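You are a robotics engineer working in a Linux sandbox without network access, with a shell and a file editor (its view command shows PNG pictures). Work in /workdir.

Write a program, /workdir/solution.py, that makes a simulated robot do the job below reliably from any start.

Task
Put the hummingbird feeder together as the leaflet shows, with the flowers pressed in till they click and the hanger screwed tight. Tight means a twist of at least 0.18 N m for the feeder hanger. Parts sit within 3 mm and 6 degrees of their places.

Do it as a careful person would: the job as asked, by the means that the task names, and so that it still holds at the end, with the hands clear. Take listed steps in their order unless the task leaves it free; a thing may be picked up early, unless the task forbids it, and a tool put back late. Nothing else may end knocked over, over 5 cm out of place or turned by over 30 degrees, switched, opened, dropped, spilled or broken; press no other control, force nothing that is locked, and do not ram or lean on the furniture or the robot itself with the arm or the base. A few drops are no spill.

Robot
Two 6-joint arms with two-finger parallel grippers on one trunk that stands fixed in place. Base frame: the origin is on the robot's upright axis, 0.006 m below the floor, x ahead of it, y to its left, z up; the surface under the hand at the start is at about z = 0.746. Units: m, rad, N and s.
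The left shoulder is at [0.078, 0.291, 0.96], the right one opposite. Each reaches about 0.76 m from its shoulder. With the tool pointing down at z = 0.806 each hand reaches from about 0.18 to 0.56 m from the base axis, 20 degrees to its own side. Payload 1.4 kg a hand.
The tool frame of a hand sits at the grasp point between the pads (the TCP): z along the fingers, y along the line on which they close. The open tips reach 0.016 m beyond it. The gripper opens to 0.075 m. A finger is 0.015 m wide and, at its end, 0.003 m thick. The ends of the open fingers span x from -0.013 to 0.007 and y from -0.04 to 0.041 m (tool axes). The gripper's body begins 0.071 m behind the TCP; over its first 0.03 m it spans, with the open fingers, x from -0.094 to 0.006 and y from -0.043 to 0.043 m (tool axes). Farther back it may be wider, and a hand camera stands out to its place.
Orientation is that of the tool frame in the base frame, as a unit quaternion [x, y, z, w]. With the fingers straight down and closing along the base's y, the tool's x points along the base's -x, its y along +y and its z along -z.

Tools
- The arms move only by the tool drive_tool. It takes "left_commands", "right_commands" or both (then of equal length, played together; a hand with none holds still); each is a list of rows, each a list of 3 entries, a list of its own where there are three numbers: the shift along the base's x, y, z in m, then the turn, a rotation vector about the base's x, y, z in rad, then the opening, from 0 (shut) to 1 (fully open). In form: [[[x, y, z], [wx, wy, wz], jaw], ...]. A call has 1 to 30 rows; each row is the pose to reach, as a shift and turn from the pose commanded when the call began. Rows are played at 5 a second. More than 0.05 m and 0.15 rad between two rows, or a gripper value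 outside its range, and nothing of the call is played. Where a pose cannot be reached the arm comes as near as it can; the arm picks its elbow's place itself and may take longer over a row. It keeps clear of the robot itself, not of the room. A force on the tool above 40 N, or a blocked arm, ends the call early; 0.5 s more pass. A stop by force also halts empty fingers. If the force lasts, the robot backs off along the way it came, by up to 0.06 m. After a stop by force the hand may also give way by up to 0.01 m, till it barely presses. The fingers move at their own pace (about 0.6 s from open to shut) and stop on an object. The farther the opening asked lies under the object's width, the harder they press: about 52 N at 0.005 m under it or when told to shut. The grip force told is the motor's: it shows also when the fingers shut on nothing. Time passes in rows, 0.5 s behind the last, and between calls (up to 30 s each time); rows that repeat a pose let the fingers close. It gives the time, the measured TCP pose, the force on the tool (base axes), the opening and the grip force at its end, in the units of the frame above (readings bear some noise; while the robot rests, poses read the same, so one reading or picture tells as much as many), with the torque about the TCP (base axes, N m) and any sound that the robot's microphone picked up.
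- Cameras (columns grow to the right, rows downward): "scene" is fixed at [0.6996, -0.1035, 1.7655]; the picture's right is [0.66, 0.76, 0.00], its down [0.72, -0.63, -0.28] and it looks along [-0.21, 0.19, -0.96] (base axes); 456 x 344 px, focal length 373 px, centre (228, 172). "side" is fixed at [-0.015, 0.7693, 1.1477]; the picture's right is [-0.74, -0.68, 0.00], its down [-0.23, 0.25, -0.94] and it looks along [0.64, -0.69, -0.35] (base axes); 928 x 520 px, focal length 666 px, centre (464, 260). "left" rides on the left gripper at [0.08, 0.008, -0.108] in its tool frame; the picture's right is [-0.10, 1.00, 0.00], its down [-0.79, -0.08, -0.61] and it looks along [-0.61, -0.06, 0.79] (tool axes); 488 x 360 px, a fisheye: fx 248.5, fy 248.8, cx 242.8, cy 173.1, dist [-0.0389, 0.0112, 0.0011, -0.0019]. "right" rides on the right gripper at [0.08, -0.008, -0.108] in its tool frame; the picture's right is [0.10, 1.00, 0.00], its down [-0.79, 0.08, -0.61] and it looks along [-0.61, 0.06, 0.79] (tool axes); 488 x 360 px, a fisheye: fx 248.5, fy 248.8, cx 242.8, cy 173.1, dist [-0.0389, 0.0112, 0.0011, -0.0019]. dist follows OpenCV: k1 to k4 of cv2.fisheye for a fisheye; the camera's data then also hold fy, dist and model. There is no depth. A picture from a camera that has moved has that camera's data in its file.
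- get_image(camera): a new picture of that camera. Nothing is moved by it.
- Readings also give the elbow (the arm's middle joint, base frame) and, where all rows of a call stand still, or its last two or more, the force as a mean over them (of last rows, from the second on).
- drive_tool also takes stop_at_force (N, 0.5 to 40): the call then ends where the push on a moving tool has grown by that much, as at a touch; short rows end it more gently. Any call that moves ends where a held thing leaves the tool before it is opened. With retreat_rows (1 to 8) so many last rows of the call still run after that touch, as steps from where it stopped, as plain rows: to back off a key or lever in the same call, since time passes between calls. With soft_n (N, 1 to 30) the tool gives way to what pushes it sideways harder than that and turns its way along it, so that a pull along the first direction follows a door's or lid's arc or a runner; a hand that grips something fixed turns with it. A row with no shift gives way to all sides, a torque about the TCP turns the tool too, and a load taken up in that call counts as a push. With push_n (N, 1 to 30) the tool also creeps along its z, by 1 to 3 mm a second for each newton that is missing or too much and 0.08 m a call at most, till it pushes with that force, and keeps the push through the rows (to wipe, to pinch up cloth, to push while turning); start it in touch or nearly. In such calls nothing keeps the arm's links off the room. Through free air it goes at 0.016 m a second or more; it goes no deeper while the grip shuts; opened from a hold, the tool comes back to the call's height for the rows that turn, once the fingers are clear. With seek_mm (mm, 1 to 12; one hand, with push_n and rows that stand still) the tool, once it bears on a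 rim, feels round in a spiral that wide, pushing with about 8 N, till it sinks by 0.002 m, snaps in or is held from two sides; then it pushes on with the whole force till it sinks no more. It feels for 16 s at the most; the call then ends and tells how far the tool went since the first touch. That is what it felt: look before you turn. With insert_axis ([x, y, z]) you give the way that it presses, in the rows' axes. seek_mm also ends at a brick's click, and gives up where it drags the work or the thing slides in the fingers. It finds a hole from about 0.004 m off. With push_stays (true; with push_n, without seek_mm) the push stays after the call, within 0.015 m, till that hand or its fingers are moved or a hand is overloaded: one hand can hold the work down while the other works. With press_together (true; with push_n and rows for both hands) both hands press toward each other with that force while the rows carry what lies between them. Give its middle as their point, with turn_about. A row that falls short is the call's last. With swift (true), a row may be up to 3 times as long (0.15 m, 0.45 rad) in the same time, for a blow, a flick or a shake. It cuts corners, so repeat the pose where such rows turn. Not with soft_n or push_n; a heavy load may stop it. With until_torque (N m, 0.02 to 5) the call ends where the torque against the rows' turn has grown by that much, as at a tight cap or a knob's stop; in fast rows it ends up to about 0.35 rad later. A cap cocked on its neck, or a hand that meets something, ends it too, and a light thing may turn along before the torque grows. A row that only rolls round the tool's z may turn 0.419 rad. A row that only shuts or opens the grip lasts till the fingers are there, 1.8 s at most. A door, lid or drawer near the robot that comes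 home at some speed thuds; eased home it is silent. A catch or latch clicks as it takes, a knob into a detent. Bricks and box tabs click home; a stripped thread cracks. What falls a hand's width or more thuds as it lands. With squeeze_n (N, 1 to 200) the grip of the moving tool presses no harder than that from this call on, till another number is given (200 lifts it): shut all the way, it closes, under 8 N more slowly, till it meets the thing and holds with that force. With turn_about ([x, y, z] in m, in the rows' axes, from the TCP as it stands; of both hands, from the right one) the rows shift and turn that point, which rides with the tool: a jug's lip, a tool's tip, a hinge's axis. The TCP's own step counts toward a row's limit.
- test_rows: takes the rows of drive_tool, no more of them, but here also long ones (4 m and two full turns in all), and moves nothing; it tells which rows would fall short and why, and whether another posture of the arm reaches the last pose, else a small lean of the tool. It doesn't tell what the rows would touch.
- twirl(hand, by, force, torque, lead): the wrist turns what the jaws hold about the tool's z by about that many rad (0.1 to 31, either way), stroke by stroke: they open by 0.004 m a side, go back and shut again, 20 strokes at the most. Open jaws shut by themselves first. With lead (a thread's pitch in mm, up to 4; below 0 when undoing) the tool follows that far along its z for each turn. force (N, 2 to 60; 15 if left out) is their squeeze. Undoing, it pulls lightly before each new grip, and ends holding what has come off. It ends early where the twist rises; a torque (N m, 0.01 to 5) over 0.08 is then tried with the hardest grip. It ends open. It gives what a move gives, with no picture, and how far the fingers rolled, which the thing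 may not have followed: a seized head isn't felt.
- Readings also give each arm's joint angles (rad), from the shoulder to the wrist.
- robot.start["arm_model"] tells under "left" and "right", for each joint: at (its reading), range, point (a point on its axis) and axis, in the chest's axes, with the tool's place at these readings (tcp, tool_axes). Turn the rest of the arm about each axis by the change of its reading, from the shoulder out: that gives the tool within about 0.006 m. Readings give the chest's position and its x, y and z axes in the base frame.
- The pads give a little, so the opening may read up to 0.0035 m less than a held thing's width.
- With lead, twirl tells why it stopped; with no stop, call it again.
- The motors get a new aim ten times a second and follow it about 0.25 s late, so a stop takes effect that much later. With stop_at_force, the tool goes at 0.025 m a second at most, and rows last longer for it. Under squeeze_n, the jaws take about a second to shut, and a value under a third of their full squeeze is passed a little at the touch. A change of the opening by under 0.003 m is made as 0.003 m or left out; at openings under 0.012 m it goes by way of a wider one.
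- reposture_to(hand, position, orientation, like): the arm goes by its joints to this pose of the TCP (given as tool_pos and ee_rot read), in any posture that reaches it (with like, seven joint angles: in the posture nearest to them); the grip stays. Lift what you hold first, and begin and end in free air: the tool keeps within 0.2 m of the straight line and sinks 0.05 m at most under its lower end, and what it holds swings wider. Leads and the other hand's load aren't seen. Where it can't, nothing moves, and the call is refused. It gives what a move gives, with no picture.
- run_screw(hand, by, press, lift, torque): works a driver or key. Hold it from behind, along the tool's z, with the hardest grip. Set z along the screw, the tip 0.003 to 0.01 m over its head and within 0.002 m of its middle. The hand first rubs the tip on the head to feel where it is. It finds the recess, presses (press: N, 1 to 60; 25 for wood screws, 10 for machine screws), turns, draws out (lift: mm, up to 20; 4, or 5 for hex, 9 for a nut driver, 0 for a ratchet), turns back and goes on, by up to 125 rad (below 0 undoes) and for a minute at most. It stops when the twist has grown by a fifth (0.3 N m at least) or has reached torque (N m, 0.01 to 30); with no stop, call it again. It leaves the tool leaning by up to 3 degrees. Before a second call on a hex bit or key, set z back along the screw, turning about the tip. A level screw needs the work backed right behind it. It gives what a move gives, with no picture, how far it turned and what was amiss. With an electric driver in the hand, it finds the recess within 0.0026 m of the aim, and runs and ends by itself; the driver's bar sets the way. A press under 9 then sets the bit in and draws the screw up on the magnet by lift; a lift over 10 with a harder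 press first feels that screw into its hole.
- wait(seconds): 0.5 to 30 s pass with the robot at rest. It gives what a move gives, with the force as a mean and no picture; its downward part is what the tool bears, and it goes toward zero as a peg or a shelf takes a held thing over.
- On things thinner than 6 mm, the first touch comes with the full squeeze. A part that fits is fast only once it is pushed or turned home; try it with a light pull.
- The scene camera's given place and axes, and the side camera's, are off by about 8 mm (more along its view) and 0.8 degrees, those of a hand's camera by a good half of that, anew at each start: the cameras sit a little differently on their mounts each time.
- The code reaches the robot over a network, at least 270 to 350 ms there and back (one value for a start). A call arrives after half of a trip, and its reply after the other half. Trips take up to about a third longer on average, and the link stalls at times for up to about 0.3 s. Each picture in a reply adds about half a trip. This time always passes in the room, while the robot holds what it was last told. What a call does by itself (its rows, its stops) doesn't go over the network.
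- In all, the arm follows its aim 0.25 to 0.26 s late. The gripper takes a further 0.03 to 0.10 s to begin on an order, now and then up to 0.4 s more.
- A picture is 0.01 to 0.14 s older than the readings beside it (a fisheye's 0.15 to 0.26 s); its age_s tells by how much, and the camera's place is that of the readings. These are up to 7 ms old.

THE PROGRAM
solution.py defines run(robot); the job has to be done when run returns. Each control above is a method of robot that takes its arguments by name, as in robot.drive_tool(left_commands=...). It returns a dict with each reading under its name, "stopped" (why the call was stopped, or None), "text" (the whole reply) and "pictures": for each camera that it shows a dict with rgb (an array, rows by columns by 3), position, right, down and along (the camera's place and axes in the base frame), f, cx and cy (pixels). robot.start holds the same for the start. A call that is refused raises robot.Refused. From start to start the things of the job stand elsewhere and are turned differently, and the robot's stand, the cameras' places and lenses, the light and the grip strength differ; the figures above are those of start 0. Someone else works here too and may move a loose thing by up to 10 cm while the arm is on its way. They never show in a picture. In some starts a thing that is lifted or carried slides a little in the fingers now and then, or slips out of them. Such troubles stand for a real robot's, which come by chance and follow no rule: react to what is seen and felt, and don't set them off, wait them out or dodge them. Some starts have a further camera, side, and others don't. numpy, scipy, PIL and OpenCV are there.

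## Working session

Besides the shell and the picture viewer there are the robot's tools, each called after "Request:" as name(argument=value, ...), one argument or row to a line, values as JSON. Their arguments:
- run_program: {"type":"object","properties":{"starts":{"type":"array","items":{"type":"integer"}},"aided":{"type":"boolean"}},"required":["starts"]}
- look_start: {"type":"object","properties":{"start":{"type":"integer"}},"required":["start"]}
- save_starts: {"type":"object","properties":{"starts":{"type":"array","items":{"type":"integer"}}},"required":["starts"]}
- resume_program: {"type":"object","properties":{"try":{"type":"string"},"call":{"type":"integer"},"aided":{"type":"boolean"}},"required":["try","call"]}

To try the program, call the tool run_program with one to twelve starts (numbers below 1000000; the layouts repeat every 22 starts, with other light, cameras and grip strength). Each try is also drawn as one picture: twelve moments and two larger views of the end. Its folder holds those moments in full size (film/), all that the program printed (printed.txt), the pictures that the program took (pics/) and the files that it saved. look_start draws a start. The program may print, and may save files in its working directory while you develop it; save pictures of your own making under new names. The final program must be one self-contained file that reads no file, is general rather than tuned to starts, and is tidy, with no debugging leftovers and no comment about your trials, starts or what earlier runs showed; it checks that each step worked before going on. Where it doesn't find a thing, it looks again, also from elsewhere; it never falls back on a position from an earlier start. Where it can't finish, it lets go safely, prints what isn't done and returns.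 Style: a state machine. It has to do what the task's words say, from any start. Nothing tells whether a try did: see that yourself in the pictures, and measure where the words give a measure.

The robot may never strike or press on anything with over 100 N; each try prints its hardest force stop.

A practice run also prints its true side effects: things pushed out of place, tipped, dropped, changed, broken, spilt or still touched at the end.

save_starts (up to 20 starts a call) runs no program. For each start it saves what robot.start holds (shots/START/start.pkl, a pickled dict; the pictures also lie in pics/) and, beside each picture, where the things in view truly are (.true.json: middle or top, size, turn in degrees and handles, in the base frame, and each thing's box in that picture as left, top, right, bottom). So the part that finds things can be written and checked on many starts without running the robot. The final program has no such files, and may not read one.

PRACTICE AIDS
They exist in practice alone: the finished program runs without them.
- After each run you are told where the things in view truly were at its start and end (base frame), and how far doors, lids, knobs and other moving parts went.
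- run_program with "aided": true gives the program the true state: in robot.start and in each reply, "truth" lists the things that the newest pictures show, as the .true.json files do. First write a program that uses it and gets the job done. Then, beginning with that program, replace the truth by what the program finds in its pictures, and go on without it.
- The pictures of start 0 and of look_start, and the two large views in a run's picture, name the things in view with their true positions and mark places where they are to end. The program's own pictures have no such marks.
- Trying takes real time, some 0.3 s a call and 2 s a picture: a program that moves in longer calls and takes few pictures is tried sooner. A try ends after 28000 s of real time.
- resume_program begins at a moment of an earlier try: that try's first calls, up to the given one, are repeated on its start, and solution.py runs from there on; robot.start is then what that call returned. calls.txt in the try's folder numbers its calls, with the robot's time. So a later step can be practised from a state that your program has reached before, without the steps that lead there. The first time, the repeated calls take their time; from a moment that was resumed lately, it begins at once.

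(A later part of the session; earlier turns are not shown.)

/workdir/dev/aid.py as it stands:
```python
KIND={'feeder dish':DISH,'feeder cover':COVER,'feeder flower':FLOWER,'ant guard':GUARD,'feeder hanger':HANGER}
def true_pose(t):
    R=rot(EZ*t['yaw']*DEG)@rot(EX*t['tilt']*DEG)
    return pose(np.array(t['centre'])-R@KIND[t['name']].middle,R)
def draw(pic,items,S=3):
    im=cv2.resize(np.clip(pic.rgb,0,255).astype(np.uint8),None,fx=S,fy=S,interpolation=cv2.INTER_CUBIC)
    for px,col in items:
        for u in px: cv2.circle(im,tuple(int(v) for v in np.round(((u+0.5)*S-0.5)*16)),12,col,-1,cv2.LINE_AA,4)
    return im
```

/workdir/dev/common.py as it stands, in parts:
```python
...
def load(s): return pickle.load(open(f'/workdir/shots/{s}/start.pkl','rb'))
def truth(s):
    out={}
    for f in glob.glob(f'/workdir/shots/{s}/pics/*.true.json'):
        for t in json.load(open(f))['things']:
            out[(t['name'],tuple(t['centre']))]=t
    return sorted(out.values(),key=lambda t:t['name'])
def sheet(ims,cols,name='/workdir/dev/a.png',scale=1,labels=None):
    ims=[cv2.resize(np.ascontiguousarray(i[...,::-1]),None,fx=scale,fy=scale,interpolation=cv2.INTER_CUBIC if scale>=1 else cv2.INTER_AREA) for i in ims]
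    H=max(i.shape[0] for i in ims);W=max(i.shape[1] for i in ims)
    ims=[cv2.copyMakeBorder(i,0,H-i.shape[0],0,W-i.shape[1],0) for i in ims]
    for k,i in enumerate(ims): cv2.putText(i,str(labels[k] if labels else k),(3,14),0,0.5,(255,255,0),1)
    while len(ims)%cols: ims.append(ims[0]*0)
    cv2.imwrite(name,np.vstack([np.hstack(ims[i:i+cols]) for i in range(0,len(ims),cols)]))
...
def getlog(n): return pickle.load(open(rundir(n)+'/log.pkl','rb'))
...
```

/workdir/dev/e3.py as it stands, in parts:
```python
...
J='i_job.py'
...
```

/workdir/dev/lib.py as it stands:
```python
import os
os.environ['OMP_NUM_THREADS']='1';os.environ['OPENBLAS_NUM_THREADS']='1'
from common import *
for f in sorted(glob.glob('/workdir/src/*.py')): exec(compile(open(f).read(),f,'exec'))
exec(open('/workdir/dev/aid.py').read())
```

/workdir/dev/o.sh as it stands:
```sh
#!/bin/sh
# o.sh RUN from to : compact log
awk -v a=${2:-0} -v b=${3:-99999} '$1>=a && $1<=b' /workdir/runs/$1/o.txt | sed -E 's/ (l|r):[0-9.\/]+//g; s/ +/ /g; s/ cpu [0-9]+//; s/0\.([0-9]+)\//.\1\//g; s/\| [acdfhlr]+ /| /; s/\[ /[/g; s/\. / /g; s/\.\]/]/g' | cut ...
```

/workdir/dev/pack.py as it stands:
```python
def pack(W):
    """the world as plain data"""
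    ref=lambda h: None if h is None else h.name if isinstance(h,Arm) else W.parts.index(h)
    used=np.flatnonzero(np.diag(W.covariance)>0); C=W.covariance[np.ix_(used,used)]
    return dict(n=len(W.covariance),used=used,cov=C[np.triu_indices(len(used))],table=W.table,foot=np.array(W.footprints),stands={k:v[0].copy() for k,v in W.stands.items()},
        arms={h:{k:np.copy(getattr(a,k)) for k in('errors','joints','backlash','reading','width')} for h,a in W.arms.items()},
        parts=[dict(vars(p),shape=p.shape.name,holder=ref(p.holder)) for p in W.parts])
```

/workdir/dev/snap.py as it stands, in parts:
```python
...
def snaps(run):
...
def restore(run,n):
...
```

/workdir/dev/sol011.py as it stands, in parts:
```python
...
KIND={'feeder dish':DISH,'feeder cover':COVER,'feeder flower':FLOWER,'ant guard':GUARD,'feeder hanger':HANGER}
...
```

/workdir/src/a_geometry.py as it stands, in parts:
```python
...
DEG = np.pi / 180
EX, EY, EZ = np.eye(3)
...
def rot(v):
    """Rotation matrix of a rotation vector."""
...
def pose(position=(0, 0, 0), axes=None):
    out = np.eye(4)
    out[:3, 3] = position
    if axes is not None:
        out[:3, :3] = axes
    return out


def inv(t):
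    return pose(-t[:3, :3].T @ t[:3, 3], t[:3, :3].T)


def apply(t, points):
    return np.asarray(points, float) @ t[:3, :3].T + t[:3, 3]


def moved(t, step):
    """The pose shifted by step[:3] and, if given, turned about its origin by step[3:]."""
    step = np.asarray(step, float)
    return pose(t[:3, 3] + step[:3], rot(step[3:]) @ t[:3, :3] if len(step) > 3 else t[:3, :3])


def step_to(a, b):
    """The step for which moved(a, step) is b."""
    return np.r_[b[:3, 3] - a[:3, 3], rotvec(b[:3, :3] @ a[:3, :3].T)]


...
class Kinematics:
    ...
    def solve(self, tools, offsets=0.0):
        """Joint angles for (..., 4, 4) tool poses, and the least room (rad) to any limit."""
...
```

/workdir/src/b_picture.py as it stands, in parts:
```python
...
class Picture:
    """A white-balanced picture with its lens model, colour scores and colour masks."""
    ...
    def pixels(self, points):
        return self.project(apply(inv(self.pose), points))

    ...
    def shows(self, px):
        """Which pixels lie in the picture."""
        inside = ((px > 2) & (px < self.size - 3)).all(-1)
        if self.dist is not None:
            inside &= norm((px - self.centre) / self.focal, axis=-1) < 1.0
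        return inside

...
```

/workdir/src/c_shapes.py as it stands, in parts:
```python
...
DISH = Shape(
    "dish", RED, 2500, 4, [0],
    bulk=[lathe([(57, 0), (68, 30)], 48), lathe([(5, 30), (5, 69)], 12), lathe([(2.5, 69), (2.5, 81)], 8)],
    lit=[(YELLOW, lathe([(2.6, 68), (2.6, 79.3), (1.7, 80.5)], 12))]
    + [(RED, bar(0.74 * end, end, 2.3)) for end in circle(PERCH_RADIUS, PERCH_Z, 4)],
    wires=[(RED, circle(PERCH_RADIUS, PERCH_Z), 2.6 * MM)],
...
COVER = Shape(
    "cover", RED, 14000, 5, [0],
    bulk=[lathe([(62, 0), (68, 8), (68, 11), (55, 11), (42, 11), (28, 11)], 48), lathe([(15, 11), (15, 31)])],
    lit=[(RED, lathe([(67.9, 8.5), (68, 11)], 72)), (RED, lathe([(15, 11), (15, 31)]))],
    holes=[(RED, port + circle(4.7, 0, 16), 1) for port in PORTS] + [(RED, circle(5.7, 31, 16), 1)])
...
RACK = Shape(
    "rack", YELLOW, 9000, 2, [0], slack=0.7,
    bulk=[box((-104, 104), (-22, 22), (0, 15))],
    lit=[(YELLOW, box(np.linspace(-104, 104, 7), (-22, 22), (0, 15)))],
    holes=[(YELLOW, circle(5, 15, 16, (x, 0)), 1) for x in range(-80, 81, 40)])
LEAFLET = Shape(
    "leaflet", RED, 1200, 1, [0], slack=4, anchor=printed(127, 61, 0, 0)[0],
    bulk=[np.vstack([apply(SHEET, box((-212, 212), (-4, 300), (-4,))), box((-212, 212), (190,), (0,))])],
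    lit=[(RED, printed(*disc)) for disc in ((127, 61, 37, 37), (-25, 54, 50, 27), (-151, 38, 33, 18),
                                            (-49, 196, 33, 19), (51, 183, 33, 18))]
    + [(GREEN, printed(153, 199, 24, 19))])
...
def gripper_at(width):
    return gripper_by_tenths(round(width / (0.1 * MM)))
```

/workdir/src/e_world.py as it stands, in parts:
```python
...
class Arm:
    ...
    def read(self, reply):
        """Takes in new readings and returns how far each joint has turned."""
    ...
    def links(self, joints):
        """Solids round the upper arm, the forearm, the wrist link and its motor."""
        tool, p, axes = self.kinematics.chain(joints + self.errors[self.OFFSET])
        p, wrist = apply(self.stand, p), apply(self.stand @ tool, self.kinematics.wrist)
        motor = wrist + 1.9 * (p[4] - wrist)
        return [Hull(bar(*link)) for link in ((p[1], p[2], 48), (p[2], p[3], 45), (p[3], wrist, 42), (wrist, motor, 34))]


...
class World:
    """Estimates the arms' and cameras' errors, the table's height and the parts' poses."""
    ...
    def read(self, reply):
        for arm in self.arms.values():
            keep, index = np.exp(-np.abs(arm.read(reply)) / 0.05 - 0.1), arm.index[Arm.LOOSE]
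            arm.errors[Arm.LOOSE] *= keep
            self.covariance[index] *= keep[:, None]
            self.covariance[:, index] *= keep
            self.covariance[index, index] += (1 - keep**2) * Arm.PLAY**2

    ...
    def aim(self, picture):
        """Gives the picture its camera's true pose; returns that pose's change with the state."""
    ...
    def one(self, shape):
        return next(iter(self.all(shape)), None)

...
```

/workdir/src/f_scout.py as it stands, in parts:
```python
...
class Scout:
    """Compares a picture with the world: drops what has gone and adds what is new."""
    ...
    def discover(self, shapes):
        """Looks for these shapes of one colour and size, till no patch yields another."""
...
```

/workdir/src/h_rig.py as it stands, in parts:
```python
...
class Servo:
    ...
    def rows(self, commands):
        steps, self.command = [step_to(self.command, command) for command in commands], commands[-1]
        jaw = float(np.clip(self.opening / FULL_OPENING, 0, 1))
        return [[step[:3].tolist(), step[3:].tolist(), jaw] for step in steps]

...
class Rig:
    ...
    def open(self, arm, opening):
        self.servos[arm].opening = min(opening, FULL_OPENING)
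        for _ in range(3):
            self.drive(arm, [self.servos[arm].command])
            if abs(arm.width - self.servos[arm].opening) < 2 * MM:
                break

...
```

View /workdir/dev/a.png

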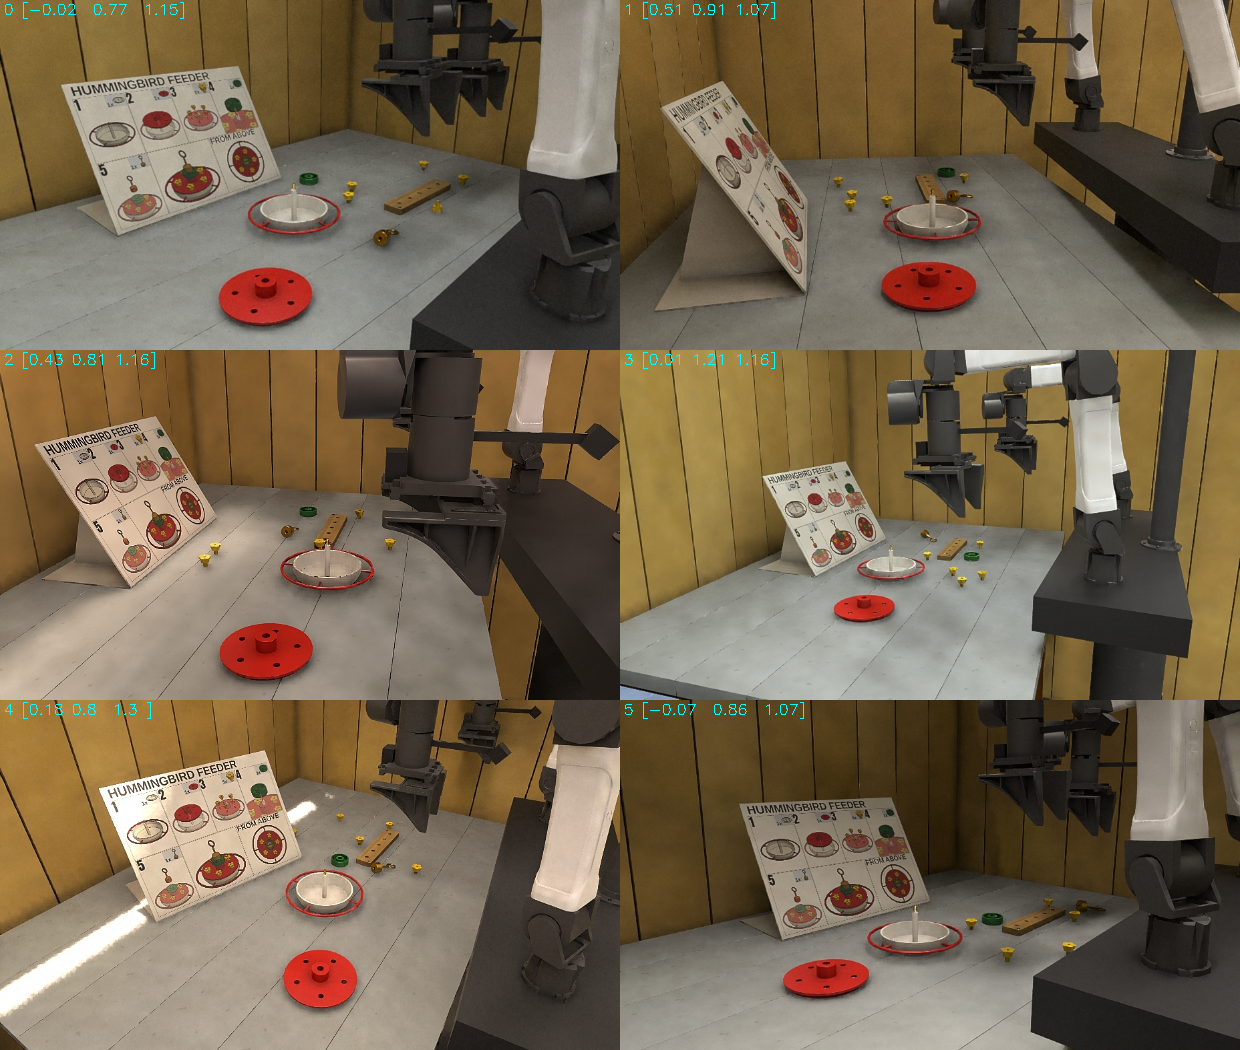

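```bash
cd /workdir/dev; cat > t8.py <<'E'
from lib import *
ims=[];lab=[];RK={}
for s in range(40):
    st=load(s); W=World(st); used=[]
    for c in ('scene','right','left','side'):
        if not W.one(RACK):
            P=Picture(c,st['pictures'][c]); W.aim(P); S=Scout(W,P)
            for sh in (LEAFLET,RACK,COVER,DISH):
                if not W.one(sh): S.discover([sh])
            used.append(c)
    if not W.one(RACK): print(s,'no rack'); continue
    at=W.pose(W.one(RACK))
    if at[1,0]>0: at=at@pose(axes=rot(EZ*np.pi))
    RK[s]=at
    U,V=np.meshgrid(np.arange(-.2,.7,.004),np.arange(.8,-.5,-.008))
    pts=apply(at,np.stack([U,V,0*U],-1)); im=np.zeros(U.shape+(3,),np.uint8)
    for c in ('right','scene'):
        P=Picture(c,st['pictures'][c]); W.aim(P); px=P.pixels(pts).astype(np.float32); m=P.shows(px)
        im[m]=cv2.remap(np.asarray(st['pictures'][c]['rgb']),px[...,0],px[...,1],cv2.INTER_LINEAR)[m]
    for u in (.3,.4,.5): im[::4,int((u+.2)/.004)]=(0,255,255)
    ims.append(im); lab.append(f'{s} {used[-1]}')
pickle.dump(RK,open('racks.pkl','wb'))
sheet(ims[:30],6,labels=lab)
E
python3 t8.py
```

```text
(no output)
```

View /workdir/dev/a.png

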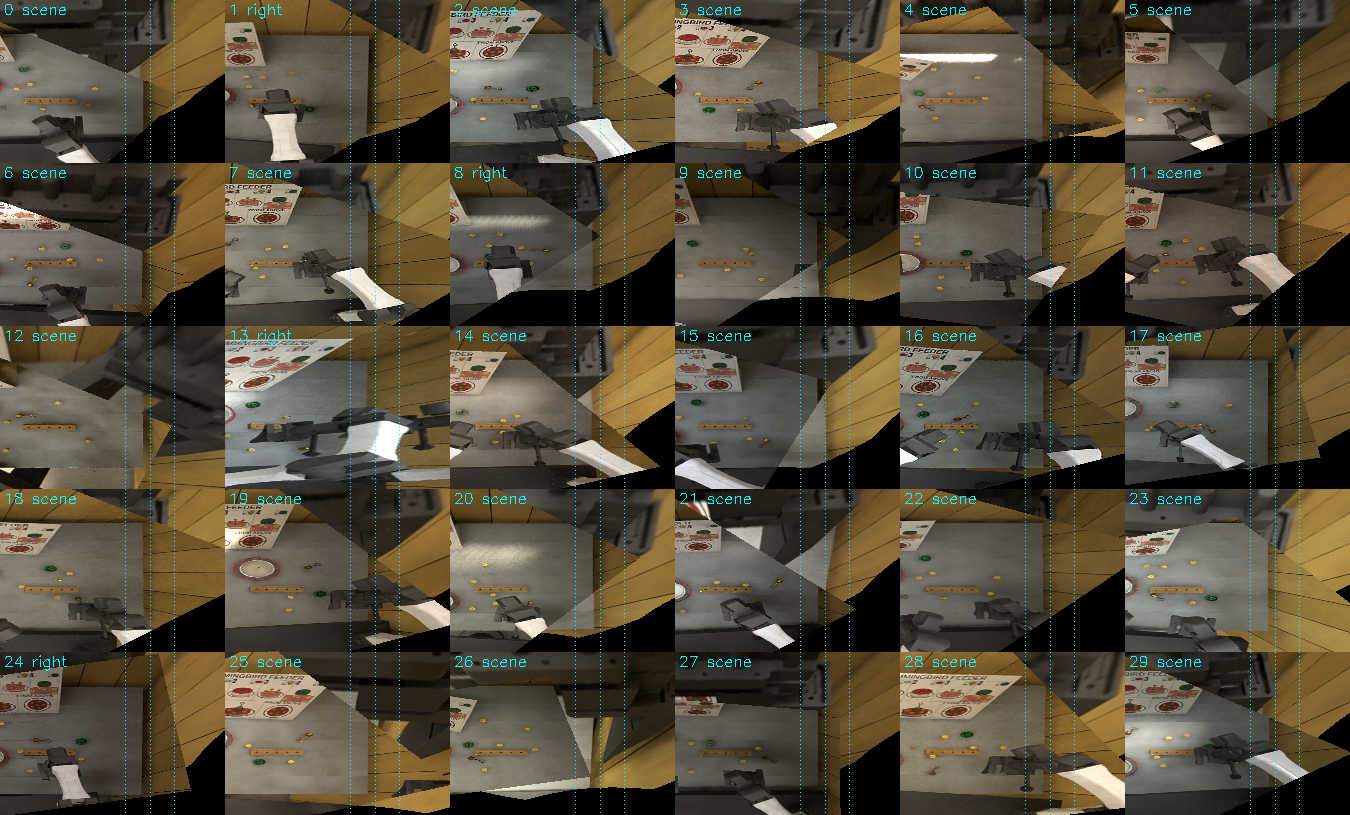

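```bash
cd /workdir/dev; cat > t9.py <<'E'
from snap import *
RK=pickle.load(open('racks.pkl','rb'))
for r,s in (('013_start12',12),('013_start17',17),('013_start0',0)):
    S,L=snaps(r); J,P=restore(r,max(S)); W=J.world; at=W.pose(W.one(RACK))
    if at[1,0]>0: at=at@pose(axes=rot(EZ*np.pi))
    a=W.arms['right']; k=0
    for i,(n,_,p) in enumerate(L):
        if isinstance(p,dict) and p.get('stopped') and 'blocked' in p['stopped']:
            k+=1
            if k%4==1 or 'hand on' in p['stopped']:
                a.read(p); u=[apply(inv(at),h.corners)[:,0].max() for h in a.links(tuple(a.joints))]; g=apply(inv(at)@a.tool,gripper_at(.075).points)[:,0].max()
                print(r,i,np.round(u,3)*1e3,round(g*1e3),a.joints,p['stopped'][50:65])
for s in range(22):
    st=load(s); W=World(st); a=W.arms['right']; at=RK[s]
    print(s,'base',apply(inv(at),a.kinematics.base)[:2],'left',apply(inv(at),W.arms['left'].kinematics.base)[:2],round(np.arctan2(at[1,1],at[0,1])/DEG),'start',np.round([apply(inv(at),h.corners)[:,0].max() for h in a.links(tuple(a.joints))],2),'parts',np.round(max(apply(inv(at),t['centre'])[0] for t in truth(s) if t['name'] in KIND),2))
print(a.kinematics.points, a.kinematics.tool, a.kinematics.wrist, a.kinematics.range)
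E
python3 t9.py
```

```text
013_start12 3 [173. 380. 424. 459.] 451 [0.03  0.192 1.588 1.312 1.59  0.377] d; the commande
013_start12 7 [147. 353. 396. 431.] 422 [-0.037  0.089  1.709  1.306  1.595  0.278] ; the commanded
013_start12 11 [127. 330. 369. 406.] 393 [-0.12  -0.005  1.805  1.311  1.592  0.173] ; the commanded
013_start12 15 [127. 314. 350. 388.] 374 [-0.183 -0.066  1.861  1.321  1.59   0.112] ; the commanded
013_start12 19 [126. 302. 335. 374.] 359 [-0.241 -0.112  1.904  1.326  1.587  0.068] ; the commanded
013_start12 23 [126. 289. 317. 358.] 342 [-0.314 -0.154  1.943  1.346  1.585  0.023] ; the commanded
013_start12 27 [125. 284. 308. 347.] 328 [-0.368 -0.169  1.951  1.405  1.595  0.014]  (forearm on so
013_start17 28 [259. 373. 382. 405.] 406 [-0.442 -0.033  1.904  1.189  1.4    0.002] d; the commande
013_start17 32 [308. 385. 397. 413.] 412 [-0.272  0.579  1.588  0.579  1.23  -0.098] d (hand on some
013_start17 34 [301. 383. 393. 411.] 408 [-0.29   0.468  1.656  0.731  1.267 -0.065] ; the commanded
013_start17 38 [277. 380. 387. 408.] 407 [-0.374  0.159  1.836  1.065  1.382 -0.021] ; the commanded
013_start17 41 [259. 376. 381. 405.] 405 [-0.44  -0.01   1.927  1.206  1.44   0.012]  (hand on somet
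013_start17 42 [259. 375. 380. 405.] 405 [-0.456 -0.042  1.941  1.232  1.454  0.017]  (forearm on so
013_start0 320 [295. 383. 390. 409.] 420 [-0.48  -0.082  1.93   1.112  1.531 -0.049] ; the commanded
013_start0 536 [295. 386. 391. 409.] 420 [-0.463 -0.023  1.871  1.173  1.541 -0.054] d (hand on some
013_start0 578 [295. 385. 391. 408.] 419 [-0.466 -0.037  1.874  1.169  1.532 -0.051] d; the commande
0 base [ 0.2275 -0.359 ] left [-0.3721 -0.3793] -2 start [0.26 0.2  0.07 0.05] parts 0.17
1 base [ 0.0801 -0.4214] left [-0.5147 -0.3423] 8 start [0.13 0.11 0.08 0.07] parts 0.14
2 base [ 0.0652 -0.4395] left [-0.5307 -0.5095] -7 start [0.11 0.11 0.06 0.05] parts 0.14
3 base [ 0.0887 -0.485 ] left [-0.5085 -0.4272] 6 start [ 0.13  0.1   0.01 -0.  ] parts 0.11
4 base [ 0.1869 -0.4051] left [-0.4116 -0.4477] -4 start [0.26 0.37 0.37 0.4 ] parts 0.14
5 base [ 0.2367 -0.369 ] left [-0.3633 -0.3768] -1 start [0.27 0.22 0.09 0.07] parts 0.19
6 base [ 0.2112 -0.4538] left [-0.3852 -0.388 ] 6 start [0.25 0.2  0.1  0.08] parts 0.2
7 base [ 0.2064 -0.3883] left [-0.3899 -0.4552] -6 start [0.25 0.21 0.11 0.1 ] parts 0.14
8 base [ 0.0732 -0.3987] left [-0.5236 -0.4606] -6 start [0.12 0.11 0.08 0.08] parts 0.15
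9 base [ 0.1429 -0.3834] left [-0.457  -0.3709] 1 start [0.21 0.33 0.33 0.35] parts 0.15
10 base [ 0.2446 -0.3937] left [-0.3544 -0.428 ] -3 start [0.28 0.24 0.1  0.09] parts 0.07
11 base [ 0.1546 -0.3546] left [-0.4425 -0.4136] -6 start [0.2  0.18 0.1  0.09] parts 0.23
12 base [ 0.1204 -0.6941] left [-0.3197 -0.2863] 43 start [0.16 0.13 0.08 0.08] parts 0.16
13 base [ 0.1282 -0.4149] left [-0.471  -0.4467] -3 start [0.17 0.14 0.06 0.05] parts 0.13
14 base [ 0.1759 -0.4173] left [-0.4237 -0.4378] -2 start [0.21 0.16 0.02 0.01] parts 0.07
15 base [ 0.2108 -0.4141] left [-0.3858 -0.478 ] -6 start [ 0.24  0.18  0.01 -0.01] parts 0.16
16 base [ 0.0457 -0.4373] left [-0.5519 -0.3845] 5 start [0.09 0.08 0.05 0.04] parts 0.07
17 base [ 0.1996 -0.4166] left [-0.397  -0.3532] 6 start [0.23 0.18 0.04 0.03] parts 0.2
18 base [ 0.0618 -0.4023] left [-0.5382 -0.4017] 0 start [0.11 0.1  0.07 0.07] parts 0.11
19 base [ 0.2469 -0.3441] left [-0.3496 -0.4085] -6 start [0.28 0.26 0.14 0.13] parts 0.18
20 base [ 0.1919 -0.4991] left [-0.405  -0.4377] 6 start [0.23 0.19 0.09 0.08] parts 0.11
21 base [ 0.2346 -0.3567] left [-0.3621 -0.4201] -6 start [0.27 0.22 0.07 0.06] parts 0.2
[[ 0.0599 -0.3001  0.9191]
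 [ 0.0799 -0.3001  0.96  ]
 [ 0.0799 -0.3001  1.224 ]
 [ 0.3249 -0.3     1.284 ]
 [ 0.3989 -0.3001  1.3236]
 [ 0.4342 -0.3001  1.284 ]] [[ 0.      0.      1.      0.5651]
 [-0.      1.     -0.     -0.3   ]
 [-1.     -0.      0.      1.24  ]
 [ 0.      0.      0.      1.    ]] [-0.044   0.     -0.1663] [[-2.5831  3.0194]
 [-1.5359  2.0595]
 [ 0.0349  3.0543]
 [-1.5359  1.5359]
 [ 0.0349  3.1067]
 [-2.0595  2.0595]]
```

```bash
cd /workdir/dev; grep -n "SETBACK" ../runs/013_start2/o.txt | head -12 | cut -c1-100; ./o.sh 013_start2 100 215 | grep -v "^[0-9]* == \(CHOOSE\|CARRY\|GRASP\)" | head -120
```

```text
77:96 !! SETBACK insert stopped in row 4 (right hand): the held thing left the tool; the comma
130:163 !! SETBACK verify the flower is not in its place
150:182 !! SETBACK insert the feeder is not where it was
161:189 !! SETBACK set_down stopped in row 3 (right hand): the force on the tool passed its limit 
199:230 !! SETBACK insert the feeder is not where it was
254:277 !! SETBACK grasp the dish is not between the fingers
272:306 !! SETBACK grasp the dish is not between the fingers
289:333 !! SETBACK grasp the dish is not between the fingers
308:362 !! SETBACK grasp the dish is not between the fingers
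320:369 !! SETBACK approach the cover is not where it was
338:396 !! SETBACK grasp the cover is not between the fingers
364:427 !! SETBACK grasp the cover is not between the fingers
100 adopt? flower 0.85 [334 -219 754] 180
100 scout right d78 r78 c84 a89 f85 f65 h77 f85 | miss -
100 == SEARCH flower t 180
100 known a[575 -434 750] t0 e[-0 0 2] T0; f[432 -415 754] t0 e[-1 1 2] T0; f[517 -183 754] t0 e[-1 2 2] T0; h[598 -281 751] t102 e[-0 1 1] T102; f[751 -66 751] t71 e[5 2 -1] T0; f[750 -134 
101 scout scene l82 r86 d88 c96 a89 | miss -
101 == APPROACH flower t 180
103 scout right l75 r78 a79 F86 h70 f78 | miss [432 -415 754] t0 e[-1 1 2] T0
103 pick flower r [432 -415 764] y-15 p20 t0 r0 g20 c0.1
105 look l73 r78 a84 F88 h74 f72 | [432 -415 754] t0 e[-1 1 2] T0
109 look l74 r80 a80 F83 h77 f78 | [432 -415 754] t0 e[-1 1 2] T0
111 shut [22.1] 52.3
113 look l71 r78 F83 a76 h74 f75 | [430 -415 783] t1 e[-1 1 2] T0
113 goal r [371 -104 787] y30 p20 t-0 r0 g20 c0.1 INSERT
113 == INSERT flower t 203
115 scout right l85 d72 r80 c91 F70 f81 h67 | miss [373 -103 814] t2 e[-0 2 2] T1
117 look d70 l90 c81 r80 F68 f82 h67 | [372 -103 793] t0 e[-0 2 2] T3
119 look d67 l89 c85 r76 F70 f76 h73 | [372 -104 792] t0 e[-1 2 1] T2
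123 push 0 dev [0.2 -0.9 -0.4] F [0 -0 1] M 0.04
125 == VERIFY flower t 223
126 look l92 d69 r77 c84 F80 f75 h74 | [371 -105 778] t1 e[-1 1 2] T0
126 == PRESS flower t 223
129 push 0 dev [0.7 0.3 1.5] F [0 1 3] M 0.01
130 push 7 dev [-0.4 0.4 -0.1] F [1 1 6] M 0.02 snap
131 push 0 dev [0.2 0.7 0.7] F [-0 -1 4] M -0.01 snap
134 look l91 d73 c92 r77 F81 f75 h70 | [371 -105 778] t1 e[-1 1 3] T0
135 scout scene l82 r86 d92 c94 a93 | miss [371 -105 778] t1 e[-1 1 3] T0
135 == APPROACH flower t 237
137 scout right l97 d85 r86 F82 a95 h84 f84 | miss [517 -184 754] t0 e[-1 1 2] T0
137 pick flower r [517 -184 764] y-90 p20 t0 r0 g20 c1.4
139 look l97 d84 r82 F90 a92 h88 f82 | [517 -184 754] t0 e[-1 1 2] T0
142 look l96 d86 r86 F88 a89 f81 | [517 -183 754] t0 e[-1 2 2] T0
144 shut [22.3] 52.6
146 look l97 d87 r87 F71 h80 f83 | [518 -183 783] t2 e[-1 2 3] T1
146 goal r [428 -41 787] y45 p20 t-0 r0 g20 c0.1 INSERT
146 == INSERT flower t 260
148 scout right d87 l69 c89 F75 f69 f68 | miss [429 -41 812] t1 e[-2 2 2] T1
150 look d80 l70 c93 F76 f64 f66 | [429 -41 793] t0 e[-1 2 2] T1
153 look d82 l71 c91 F76 f69 f69 | [428 -42 792] t0 e[-1 1 2] T2
155 push 0 dev [0.6 -0.4 1.0] F [-0 -0 0] M 0.05
157 == VERIFY flower t 281
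158 look d86 l70 c92 f87 F1! f70 f64 | [344 -60 777] t0 e[-28 46 2] T0
160 adopt? flower 0.82 [364 -107 786] 0
160 scout right l80 d73 r84 c80 F0! f78 h67 f83 | miss [344 -59 777] t0 e[-28 47 2] T0
163 scout left d81 c86 r83 F0! f93 f83 a94 f79 | miss [344 -59 778] t0 e[-28 47 3] T0
163 !! SETBACK verify the flower is not in its place
163 == RECOVER flower t 298
164 push 0 dev [-1.8 -0.9 3.3] F [0 -0 0] M 0.0
168 scout right l85 d72 r81 c87 f79 f87 f75 h69 | miss -
168 == SEARCH flower t 311
168 known a[574 -434 751] t0 e[-1 0 3] T0; h[598 -282 752] t102 e[-0 0 2] T102; f[751 -67 753] t70 e[5 1 1] T0; f[750 -135 752] t72 e[6 0 0] T0; f[334 -219 754] t180 e[-1 1 2] T180; f[370 -1
169 scout scene l82 r87 d91 c93 a91 | miss -
169 == APPROACH flower t 311
171 scout right l89 d69 r78 c89 F86 f85 h71 | miss [371 -105 778] t0 e[-1 1 3] T0
171 pick flower r [371 -105 788] y30 p20 t-1 r0 g20 c0.1
173 look l90 d67 c85 r79 F86 f83 h76 | [371 -105 778] t0 e[-1 1 3] T0
176 look d62 l93 c83 r78 F85 f80 h78 | [371 -105 778] t0 e[-1 1 3] T0
178 shut [21.8] 52.4
180 look l88 d25! c3! r81 F67 h78 | [367 -107 806] t2 e[-2 2 4] T1
180 goal r [371 -105 788] y30 p20 t-0 r0 g20 c0.1 INSERT
180 == INSERT flower t 330
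182 scout right l90 d19! r79 c3! F66 h73 | miss [367 -107 812] t1 e[-1 2 4] T2
182 !! SETBACK insert the feeder is not where it was
182 == RECOVER flower t 333
183 push 0 dev [-1.8 -2.0 0.6] F [0 0 -1] M 0.05
184 scout scene l81 r88 d90 c43! a94 | miss [369 -106 815] t0 e[-1 2 4] T2
184 == SET_DOWN flower t 336
185 BUMP dev [-5.9 2.7 13.0] F [-7 -1 15] M 0.2
186 removed flower [334 -219 766]
186 adopt? flower 0.82 [318 -246 755] 180
186 scout right r25! d0! c0! F37! a90 h0! f0! f83 | miss [376 -308 798] t1 e[-6 1 2] T27
187 look r25! d0! c0! F70 f88 a89 h0! f0! | [380 -307 799] t31 e[-2 2 3] T27
188 BUMP dev [-6.1 2.9 32.7] F [-15 -3 35] M 0.3
189 !! SETBACK set_down stopped in row 3 (right hand): the force on the tool passed its limit 
189 == RECOVER flower t 350
190 push 0 dev [1.7 -0.1 -0.7] F [-3 -1 8] M 0.08
191 adopt? dish 0.66 [412 -277 784] 0
191 scout scene l81 r74 d79 c0! a93 | miss [379 -306 799] t32 e[-3 2 3] T28
191 == SET_DOWN flower t 352
193 scout right l82 r82 F71 h71 | miss [416 -91 794] t37 e[-2 1 4] T34
194 BUMP dev [28.9 12.6 26.7] F [-2 -2 16] M 0.0
195 push 0 dev [28.3 13.1 31.0] F [-3 -3 18] M 0.03
198 removed flower [428 -79 779]
198 scout right l90 d7! r83 f16! h75 | miss f -
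199 adopt? dish 0.64 [503 -40 784] 0
199 scout scene l82 r87 d64 c0! a93 | miss f -
199 == SEARCH flower t 365
202 adopt? flower 0.82 [434 -73 792] 32
202 scout left l84 d35! c9! r78 f14! f79 h91 f82 | miss -
202 == SEARCH flower t 379
202 known a[575 -433 751] t0 e[-0 1 3] T0; h[598 -281 752] t102 e[-0 1 2] T102; f[751 -66 753] t70 e[5 2 1] T0; f[751 -134 752] t72 e[7 1 0] T0; f[318 -246 755] t180 e[-1 1 3] T180; f[434 -7
203 scout scene l82 r87 d73 a95 | miss -
203 == APPROACH flower t 379
206 removed flower [740 -68 749]
206 scout right l71 d25! r82 c6! F90 a96 h76 | miss f [435 -74 791] t33 e[-1 2 3] T32
206 pick flower r [429 -73 800] y353 p45 t33 r0 g20 c0.7
211 look l58 d30! r90 c6! F75 a87 h73 | [435 -74 791] t33 e[-1 1 3] T32
214 look l58 d30! r88 c5! F85 a83 h73 | [435 -74 791] t34 e[-1 1 3] T32
```

```bash
cd /workdir/dev; ./o.sh 013_start2 262 278 | grep -v "== "; ./o.sh 013_start2 405 427 | grep -v "== "; echo; ./o.sh 013_start17 43 999 | grep -n "SETBACK" | cut -c1-100; ./o.sh 013_start0 | grep "SETBACK" | cut -c1-70 | head -5;  ./o.sh 013_start0 452 477 | grep -v "== "
```

```text
262 look l76 D72 f56 f29! | [503 -44 783] t0 e[-1 2 2] T0
267 look l78 D65 f92 f50 f30! | [503 -44 783] t0 e[-1 2 2] T0
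272 look l77 D64 f94 f50 f30! | [503 -44 783] t0 e[-1 2 2] T0
277 look l79 D63 f94 f55 f31! | [503 -44 783] t0 e[-1 2 2] T0
277 !! SETBACK grasp the dish is not between the fingers
278 push 0 dev [3.0 0.9 -1.3] F [1 0 0] M 0.0 pop
405 scout scene l81 d89 C94 a85 | miss [384 -87 773] t14 e[-2 2 2] T14
407 scout right l81 C91 d86 r84 f92 f81 h74 | miss [384 -87 773] t14 e[-2 2 2] T14
407 pick cover r [382 -88 781] y20 p35 t14 r0 g16 c1.3
412 look l88 C94 d65 r84 f89 f76 h81 | [384 -87 773] t14 e[-2 2 2] T14
417 look C93 l89 d50 r95 f91 f71 h73 | [384 -87 773] t14 e[-2 2 2] T14
422 look C92 l90 d49 r95 f89 f76 h74 | [384 -87 773] t14 e[-1 2 2] T14
427 look C93 l91 d48 r94 f89 f74 h79 | [384 -87 773] t14 e[-1 2 2] T14
427 !! SETBACK grasp the cover is not between the fingers

50:95 !! SETBACK grasp the flower is not between the fingers
144:232 !! SETBACK insert the flower does not go in
179:282 !! SETBACK verify the flower is not in its place
199:299 !! SETBACK insert the feeder is not where it was
206:303 !! SETBACK set_down the place to set down is taken
233:329 !! SETBACK insert the feeder is not where it was
270:363 !! SETBACK approach the flower is not where it was
296:386 !! SETBACK insert the feeder is not where it was
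304:390 !! SETBACK set_down the place to set down is taken
336:426 !! SETBACK verify the flower is not in its place
346:432 !! SETBACK approach stopped in row 20 (right hand): the arm was blocked (forearm on someth
363:444 !! SETBACK grasp the flower is not between the fingers
249 !! SETBACK insert the flower does not go in
320 !! SETBACK approach stopped in row 5 (right hand): the arm was blo
473 !! SETBACK grasp the hanger is not between the fingers
477 !! SETBACK recover stopped in row 25 (right hand): the arm was blo
505 !! SETBACK grasp the hanger is not between the fingers
452 scout left l93 r89 d74 c78 H74 a94 f74 f61 | miss [297 63 784] t0 e[-12 -3 1] T0
453 scout scene l80 r84 d94 c97 a93 | miss [297 63 784] t0 e[-12 -3 1] T0
456 scout right l89 r78 H84 | miss [297 64 784] t0 e[-12 -2 1] T0
456 pick hanger r [297 63 758] y60 p0 t-0 r0 g20 c0.2
458 look r76 H86 | [295 65 784] t0 e[-14 -1 1] T0
463 look r71 H83 | [296 65 784] t0 e[-13 -1 1] T0
468 look r72 H81 | [296 65 783] t0 e[-13 -1 0] T0
473 look r72 H84 | [296 65 783] t0 e[-13 -1 0] T0
473 !! SETBACK grasp the hanger is not between the fingers
474 push 0 dev [-2.3 -4.0 -3.3] F [-0 -1 0] M 0.03
477 !! SETBACK recover stopped in row 25 (right hand): the arm was blocked; the commanded pos
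```

```bash
cd /workdir/dev; cat > c.py <<'E'
from common import *
import sys
L=getlog(sys.argv[1])
for i in range(int(sys.argv[2]),int(sys.argv[3])+1):
    n,k,r=L[i]
    if n=='drive_tool':
        h='left' if 'left_commands' in k else 'right'; rows=k[h+'_commands']
        print(i,h[0],len(rows),np.round(np.array(rows[-1][0])*1e3,1),np.array(r[h+'_tool_pos'])*1e3,np.array(r[h+'_joint angles'])[[0,1,3,4,5,6]],r[h+'_wrist_force'],r[h+'_grip_width'])
        if len(sys.argv)>4: print('    ',[l[:400] for l in r['text'].split('\n') if not l.startswith(('left_','right_','chest','t:'))][:3])
E
python3 c.py 013_start0 457 463; python3 c.py 013_start0 460 460 t;  python3 c.py 013_start2 408 411;  python3 c.py 013_start2 411 411 t; python3 c.py 013_start2 264 265 t; python3 c.py 013_start17 93 94 t; ./o.sh 013_start0 60 70 | grep look
```

```text
457 r 12 [ -3.2   0.4 -39.3] [302.2  79.4 782.8] [ 1.012  0.979  1.161  0.934  1.583 -0.054] [-0.6, -0.6, -0.4] 0.0483
459 r 6 [ -2.4   1.8 -15.7] [300.1  81.2 766.8] [ 1.018  1.009  1.173  0.894  1.583 -0.049] [-0.8, 0.0, 0.5] 0.0483
460 r 2 [ 0.  -0.4  0.5] [299.8  80.  765.7] [ 1.016  1.007  1.18   0.89   1.58  -0.047] [-0.7, -0.4, -0.1] 0.0483
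461 r 2 [ 2.  -2.2  0. ] [300.8  79.2 765.7] [ 1.014  1.007  1.182  0.888  1.58  -0.047] [1.0, 0.7, 2.0] 0.0483
462 r 2 [ 0.5 -1.3 -0. ] [301.1  78.9 765.6] [ 1.012  1.005  1.185  0.887  1.58  -0.049] [0.5, 1.0, 1.6] 0.0483
460 r 2 [ 0.  -0.4  0.5] [299.8  80.  765.7] [ 1.016  1.007  1.18   0.89   1.58  -0.047] [-0.7, -0.4, -0.1] 0.0483
     ["right joints allow a turn about the tool's z of: [2.094, -2.094]", 'stops so far: 1']
408 r 12 [ -1.3   3.2 -34.2] [381.3 -79.8 805.6] [ 0.62   0.337  2.304 -0.15   1.688  0.29 ] [0.3, 0.2, 0.8] 0.0468
409 r 2 [0.3 0.5 1.2] [381.7 -81.  805. ] [ 0.614  0.34   2.304 -0.152  1.686  0.286] [-1.4, -0.9, 0.3] 0.0468
410 r 2 [ 1.9 -1.9  0.5] [382.4 -80.8 805.2] [ 0.614  0.34   2.302 -0.148  1.684  0.286] [1.2, 0.9, 0.3] 0.0468
411 r 2 [-0.   0.3  0.1] [382.5 -81.  805.3] [ 0.614  0.34   2.3   -0.148  1.686  0.286] [-0.5, -0.1, -0.3] 0.0468
411 r 2 [-0.   0.3  0.1] [382.5 -81.  805.3] [ 0.614  0.34   2.3   -0.148  1.686  0.286] [-0.5, -0.1, -0.3] 0.0468
     ["right joints allow a turn about the tool's z of: [1.745, -2.443]", 'stops so far: 1, the hardest at 41 N']
264 r 2 [-1.3  2.5  0.4] [502.7 -38.4 817. ] [0.511 0.867 1.248 0.628 1.513 0.049] [-0.2, 0.2, -0.2] 0.0296
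     ["right joints allow a turn about the tool's z of: [1.92, -2.094]", 'stops so far: 1, the hardest at 41 N']
265 r 2 [-0.1  0.5  0.6] [502.4 -38.  816.7] [0.513 0.867 1.248 0.628 1.513 0.049] [-0.1, -0.1, -0.4] 0.0296
     ["right joints allow a turn about the tool's z of: [1.92, -2.094]", 'stops so far: 1, the hardest at 41 N']
94 l 12 [ -0.8   1.1 -34.6] [296.9 200.7 793. ] [ 0.354  0.129  2.517  0.192  1.407 -0.384] [0.0, 0.4, 1.0] 0.044
     ["left joints allow a turn about the tool's z of: [1.745, -2.618]", 'stops so far: 13']
63 look d89 C81 r85 f86 f85 f80 | [290 -149 849] t0 e[-12 -1 0] T0
66 look d83 C79 r84 f88 f85 f77 | [289 -149 847] t0 e[-12 -2 -0] T0
```

```bash
cd /workdir/dev; cat replay.py; cat > t10.py <<'E'
from lib import *
import sys
# commanded (integrated from rows) vs. read, in joint space
for r,h in (('013_start0','right'),('013_start2','right')):
    L=getlog(r); W=World(L[0][2]); a=W.arms[h]; cmd=a.reading.copy(); k=0
    for i,(n,kw,p) in enumerate(L):
        if n=='drive_tool':
            a.read(p)
            if h+'_commands' in kw:
                row=kw[h+'_commands'][-1]; cmd=moved(cmd,np.r_[row[0],row[1]]); k+=1
                if p['stopped']: print(i,'STOP',p['stopped'][:60],step_to(cmd,a.reading)*1e3); cmd=a.reading.copy(); k=-2
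                elif k%14==0 or k<0: print(r,i,np.round(step_to(cmd,a.reading)*1e3),np.round((a.kinematics.solve(a.reading)[0]-a.kinematics.solve(cmd)[0])*1e3))
        if i>(480 if r[-1]=='0' else 270): break
E
python3 t10.py
```

```text
"""replay.py RUN [solution]: runs a program against a recorded log (tolerant of differing drive counts)."""
import os
os.environ['OMP_NUM_THREADS']='1';os.environ['OPENBLAS_NUM_THREADS']='1'
from common import *
import sys
class End(BaseException): pass
class Replay:
    replay=True
    class Refused(Exception): pass
    def __init__(s,L,ns,upto=10**9):
        s.L=L; s.i=0; s.start=L[0][2]; s.last=dict(s.start,stopped=None); s.ns=ns; s.upto=upto; s.W=None
        init=ns['World'].__init__
        def hook(w,st): init(w,st); s.W=s.W or w
        ns['World'].__init__=hook
    def step(s):
        s.i+=1
        if s.i>=min(len(s.L),s.upto+1): raise End()
        return s.L[s.i]
    def get_image(s,camera):
        while True:
            n,k,r=s.step()
            if n=='get_image':
                if k['camera']==camera: return r
            elif not isinstance(r,str): s.W.read(r); s.last=r
    def drive_tool(s,**k):
        if s.i+1>=len(s.L) or s.L[s.i+1][0]!='get_image':
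            r=s.step()[2]
            if isinstance(r,str): raise s.Refused(r)
            s.last=r
        return s.last
    wait=drive_tool
def program(path):
    ns={}; exec(compile(open(path).read(),path,'exec'),ns); return ns
def play(run,ns,upto=10**9):
    R=Replay(getlog(run),ns,upto); ns['RP']=R
    try: ns['run'](R)
    except End: pass
    return R
if __name__=='__main__':
    play(sys.argv[1],program(sys.argv[3] if len(sys.argv)>3 else '/workdir/solution.py'),int(sys.argv[2]) if len(sys.argv)>2 else 10**9)
013_start0 83 [-1. -0.  0. -3. -0. -2.] [ 1. -2.  2.  0.  4.  2.]
013_start0 102 [ 1.  0.  2.  4. -0.  0.] [-2. -3. -3.  3. -4. -1.]
013_start0 125 [-0.  0. -2. -1.  8. -1.] [ 0.  9. -4.  3. -2.  2.]
013_start0 141 [-1. -1. -2. -7.  7. -4.] [0. 6. 1. 3. 4. 3.]
013_start0 196 [-1. -0.  0.  4.  1.  2.] [-2. -4.  4.  0. -6. -2.]
013_start0 214 [-2. -0. -0. -2. -1. -6.] [ 4. -6.  8. -5.  6.  9.]
013_start0 231 [-2. -1. -3. -4.  8. -5.] [ 2.  7.  6. -6.  4.  7.]
013_start0 247 [ 1.  1.  8.  5. -8. -2.] [  3. -33. -11.  34.   0.   5.]
013_start0 269 [ -2.  -2.  -6. -13.   4.  -6.] [ 4. 10.  7. -4.  8.  7.]
013_start0 289 [-1. -1. -1.  9. -3.  2.] [ -5.  -9.  14. -11.  -8.  -4.]
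013_start0 308 [-0. -0.  2. -4. -4.  1.] [ 1. -4.  1.  5.  5.  2.]
320 STOP stopped in row 5 (right hand): the arm was blocked; the comm [ 36.7972  22.5287  -3.5629  18.7736 -54.3166 166.9017]
013_start0 345 [ -2.  -5.   1.  -4.  -5. -20.] [  1. -19.  27.  -6.  13.  18.]
013_start0 347 [  0.  -3.   3.   0. -10. -16.] [ -1. -19.  18.  -4.  13.  11.]
013_start0 368 [ -3.  -5.  -2. -13.  -4. -21.] [  1. -12.  20.  -2.  19.  17.]
013_start0 385 [  9.  29.  -8.  65.  22. 128.] [100.  22.  17.  15. -47. -23.]
013_start0 472 [ -0.  -3.   2.  -0. -15. -15.] [  1. -24.  35. -20.  14.  15.]
477 STOP stopped in row 25 (right hand): the arm was blocked; the com [ 32.7485  25.0384  -1.6676  27.4973 -14.9693 173.8968]
013_start0 478 [-4.  1.  1. -4.  9. -5.] [  2. -10.   5.  12.   9.   6.]
013_start0 479 [-4.  1.  1. -4.  9. -5.] [  2. -10.   5.  12.   9.   6.]
013_start2 38 [-1.  1.  1.  1.  2.  1.] [ 2. -3. -0.  4. -1.  1.]
013_start2 87 [ 1.  0.  1.  3. -3. -1.] [-1. -2. -3.  1. -2.  1.]
96 STOP stopped in row 4 (right hand): the held thing left the tool; [  -3.9306  -59.0524   13.4105  -19.1824   -6.0596 -156.6145]
013_start2 97 [-0. -0. -1. -1.  5.  1.] [-1.  4. -3.  4. -2. -1.]
013_start2 98 [-0. -0. -1. -1.  5.  1.] [-1.  3. -3.  4. -2. -1.]
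013_start2 121 [ 1.  0.  0. -2.  4. -1.] [ -1.   6. -11.   9.  -1.   0.]
013_start2 140 [ 0.  1.  5. -0. -6.  9.] [  3. -12.   2.   3.   2.  -5.]
013_start2 161 [ 0. -1.  1. -2.  4.  5.] [  2.   6. -10.   7.   3.  -4.]
013_start2 188 [-7.  3. 34. 24. 15. 13.] [  -6. -116.  -30.  163.  -28.  -10.]
189 STOP stopped in row 3 (right hand): the force on the tool passed  [-7.6062  3.2501 46.3122 31.8687 19.7588 17.3549]
013_start2 190 [-0. -1. -2. -3. -5. -4.] [ -0.   2.   8. -15.   4.   2.]
013_start2 192 [ 18.   6.   9.  17. -77. -11.] [  0.  -8. -10. -57.  27.  -0.]
013_start2 216 [  3.  -1.  -5.  -0. -12.  -9.] [ -3.  17.   5. -31.  11.   1.]
013_start2 237 [ 15.   6.   7.  30. -73.  -5.] [   2.   29.   -5. -102.    7.    2.]
013_start2 266 [  2.  -0.  -7.   3. -10.  -3.] [ -1.   8.  17. -34.   3.   0.]
```

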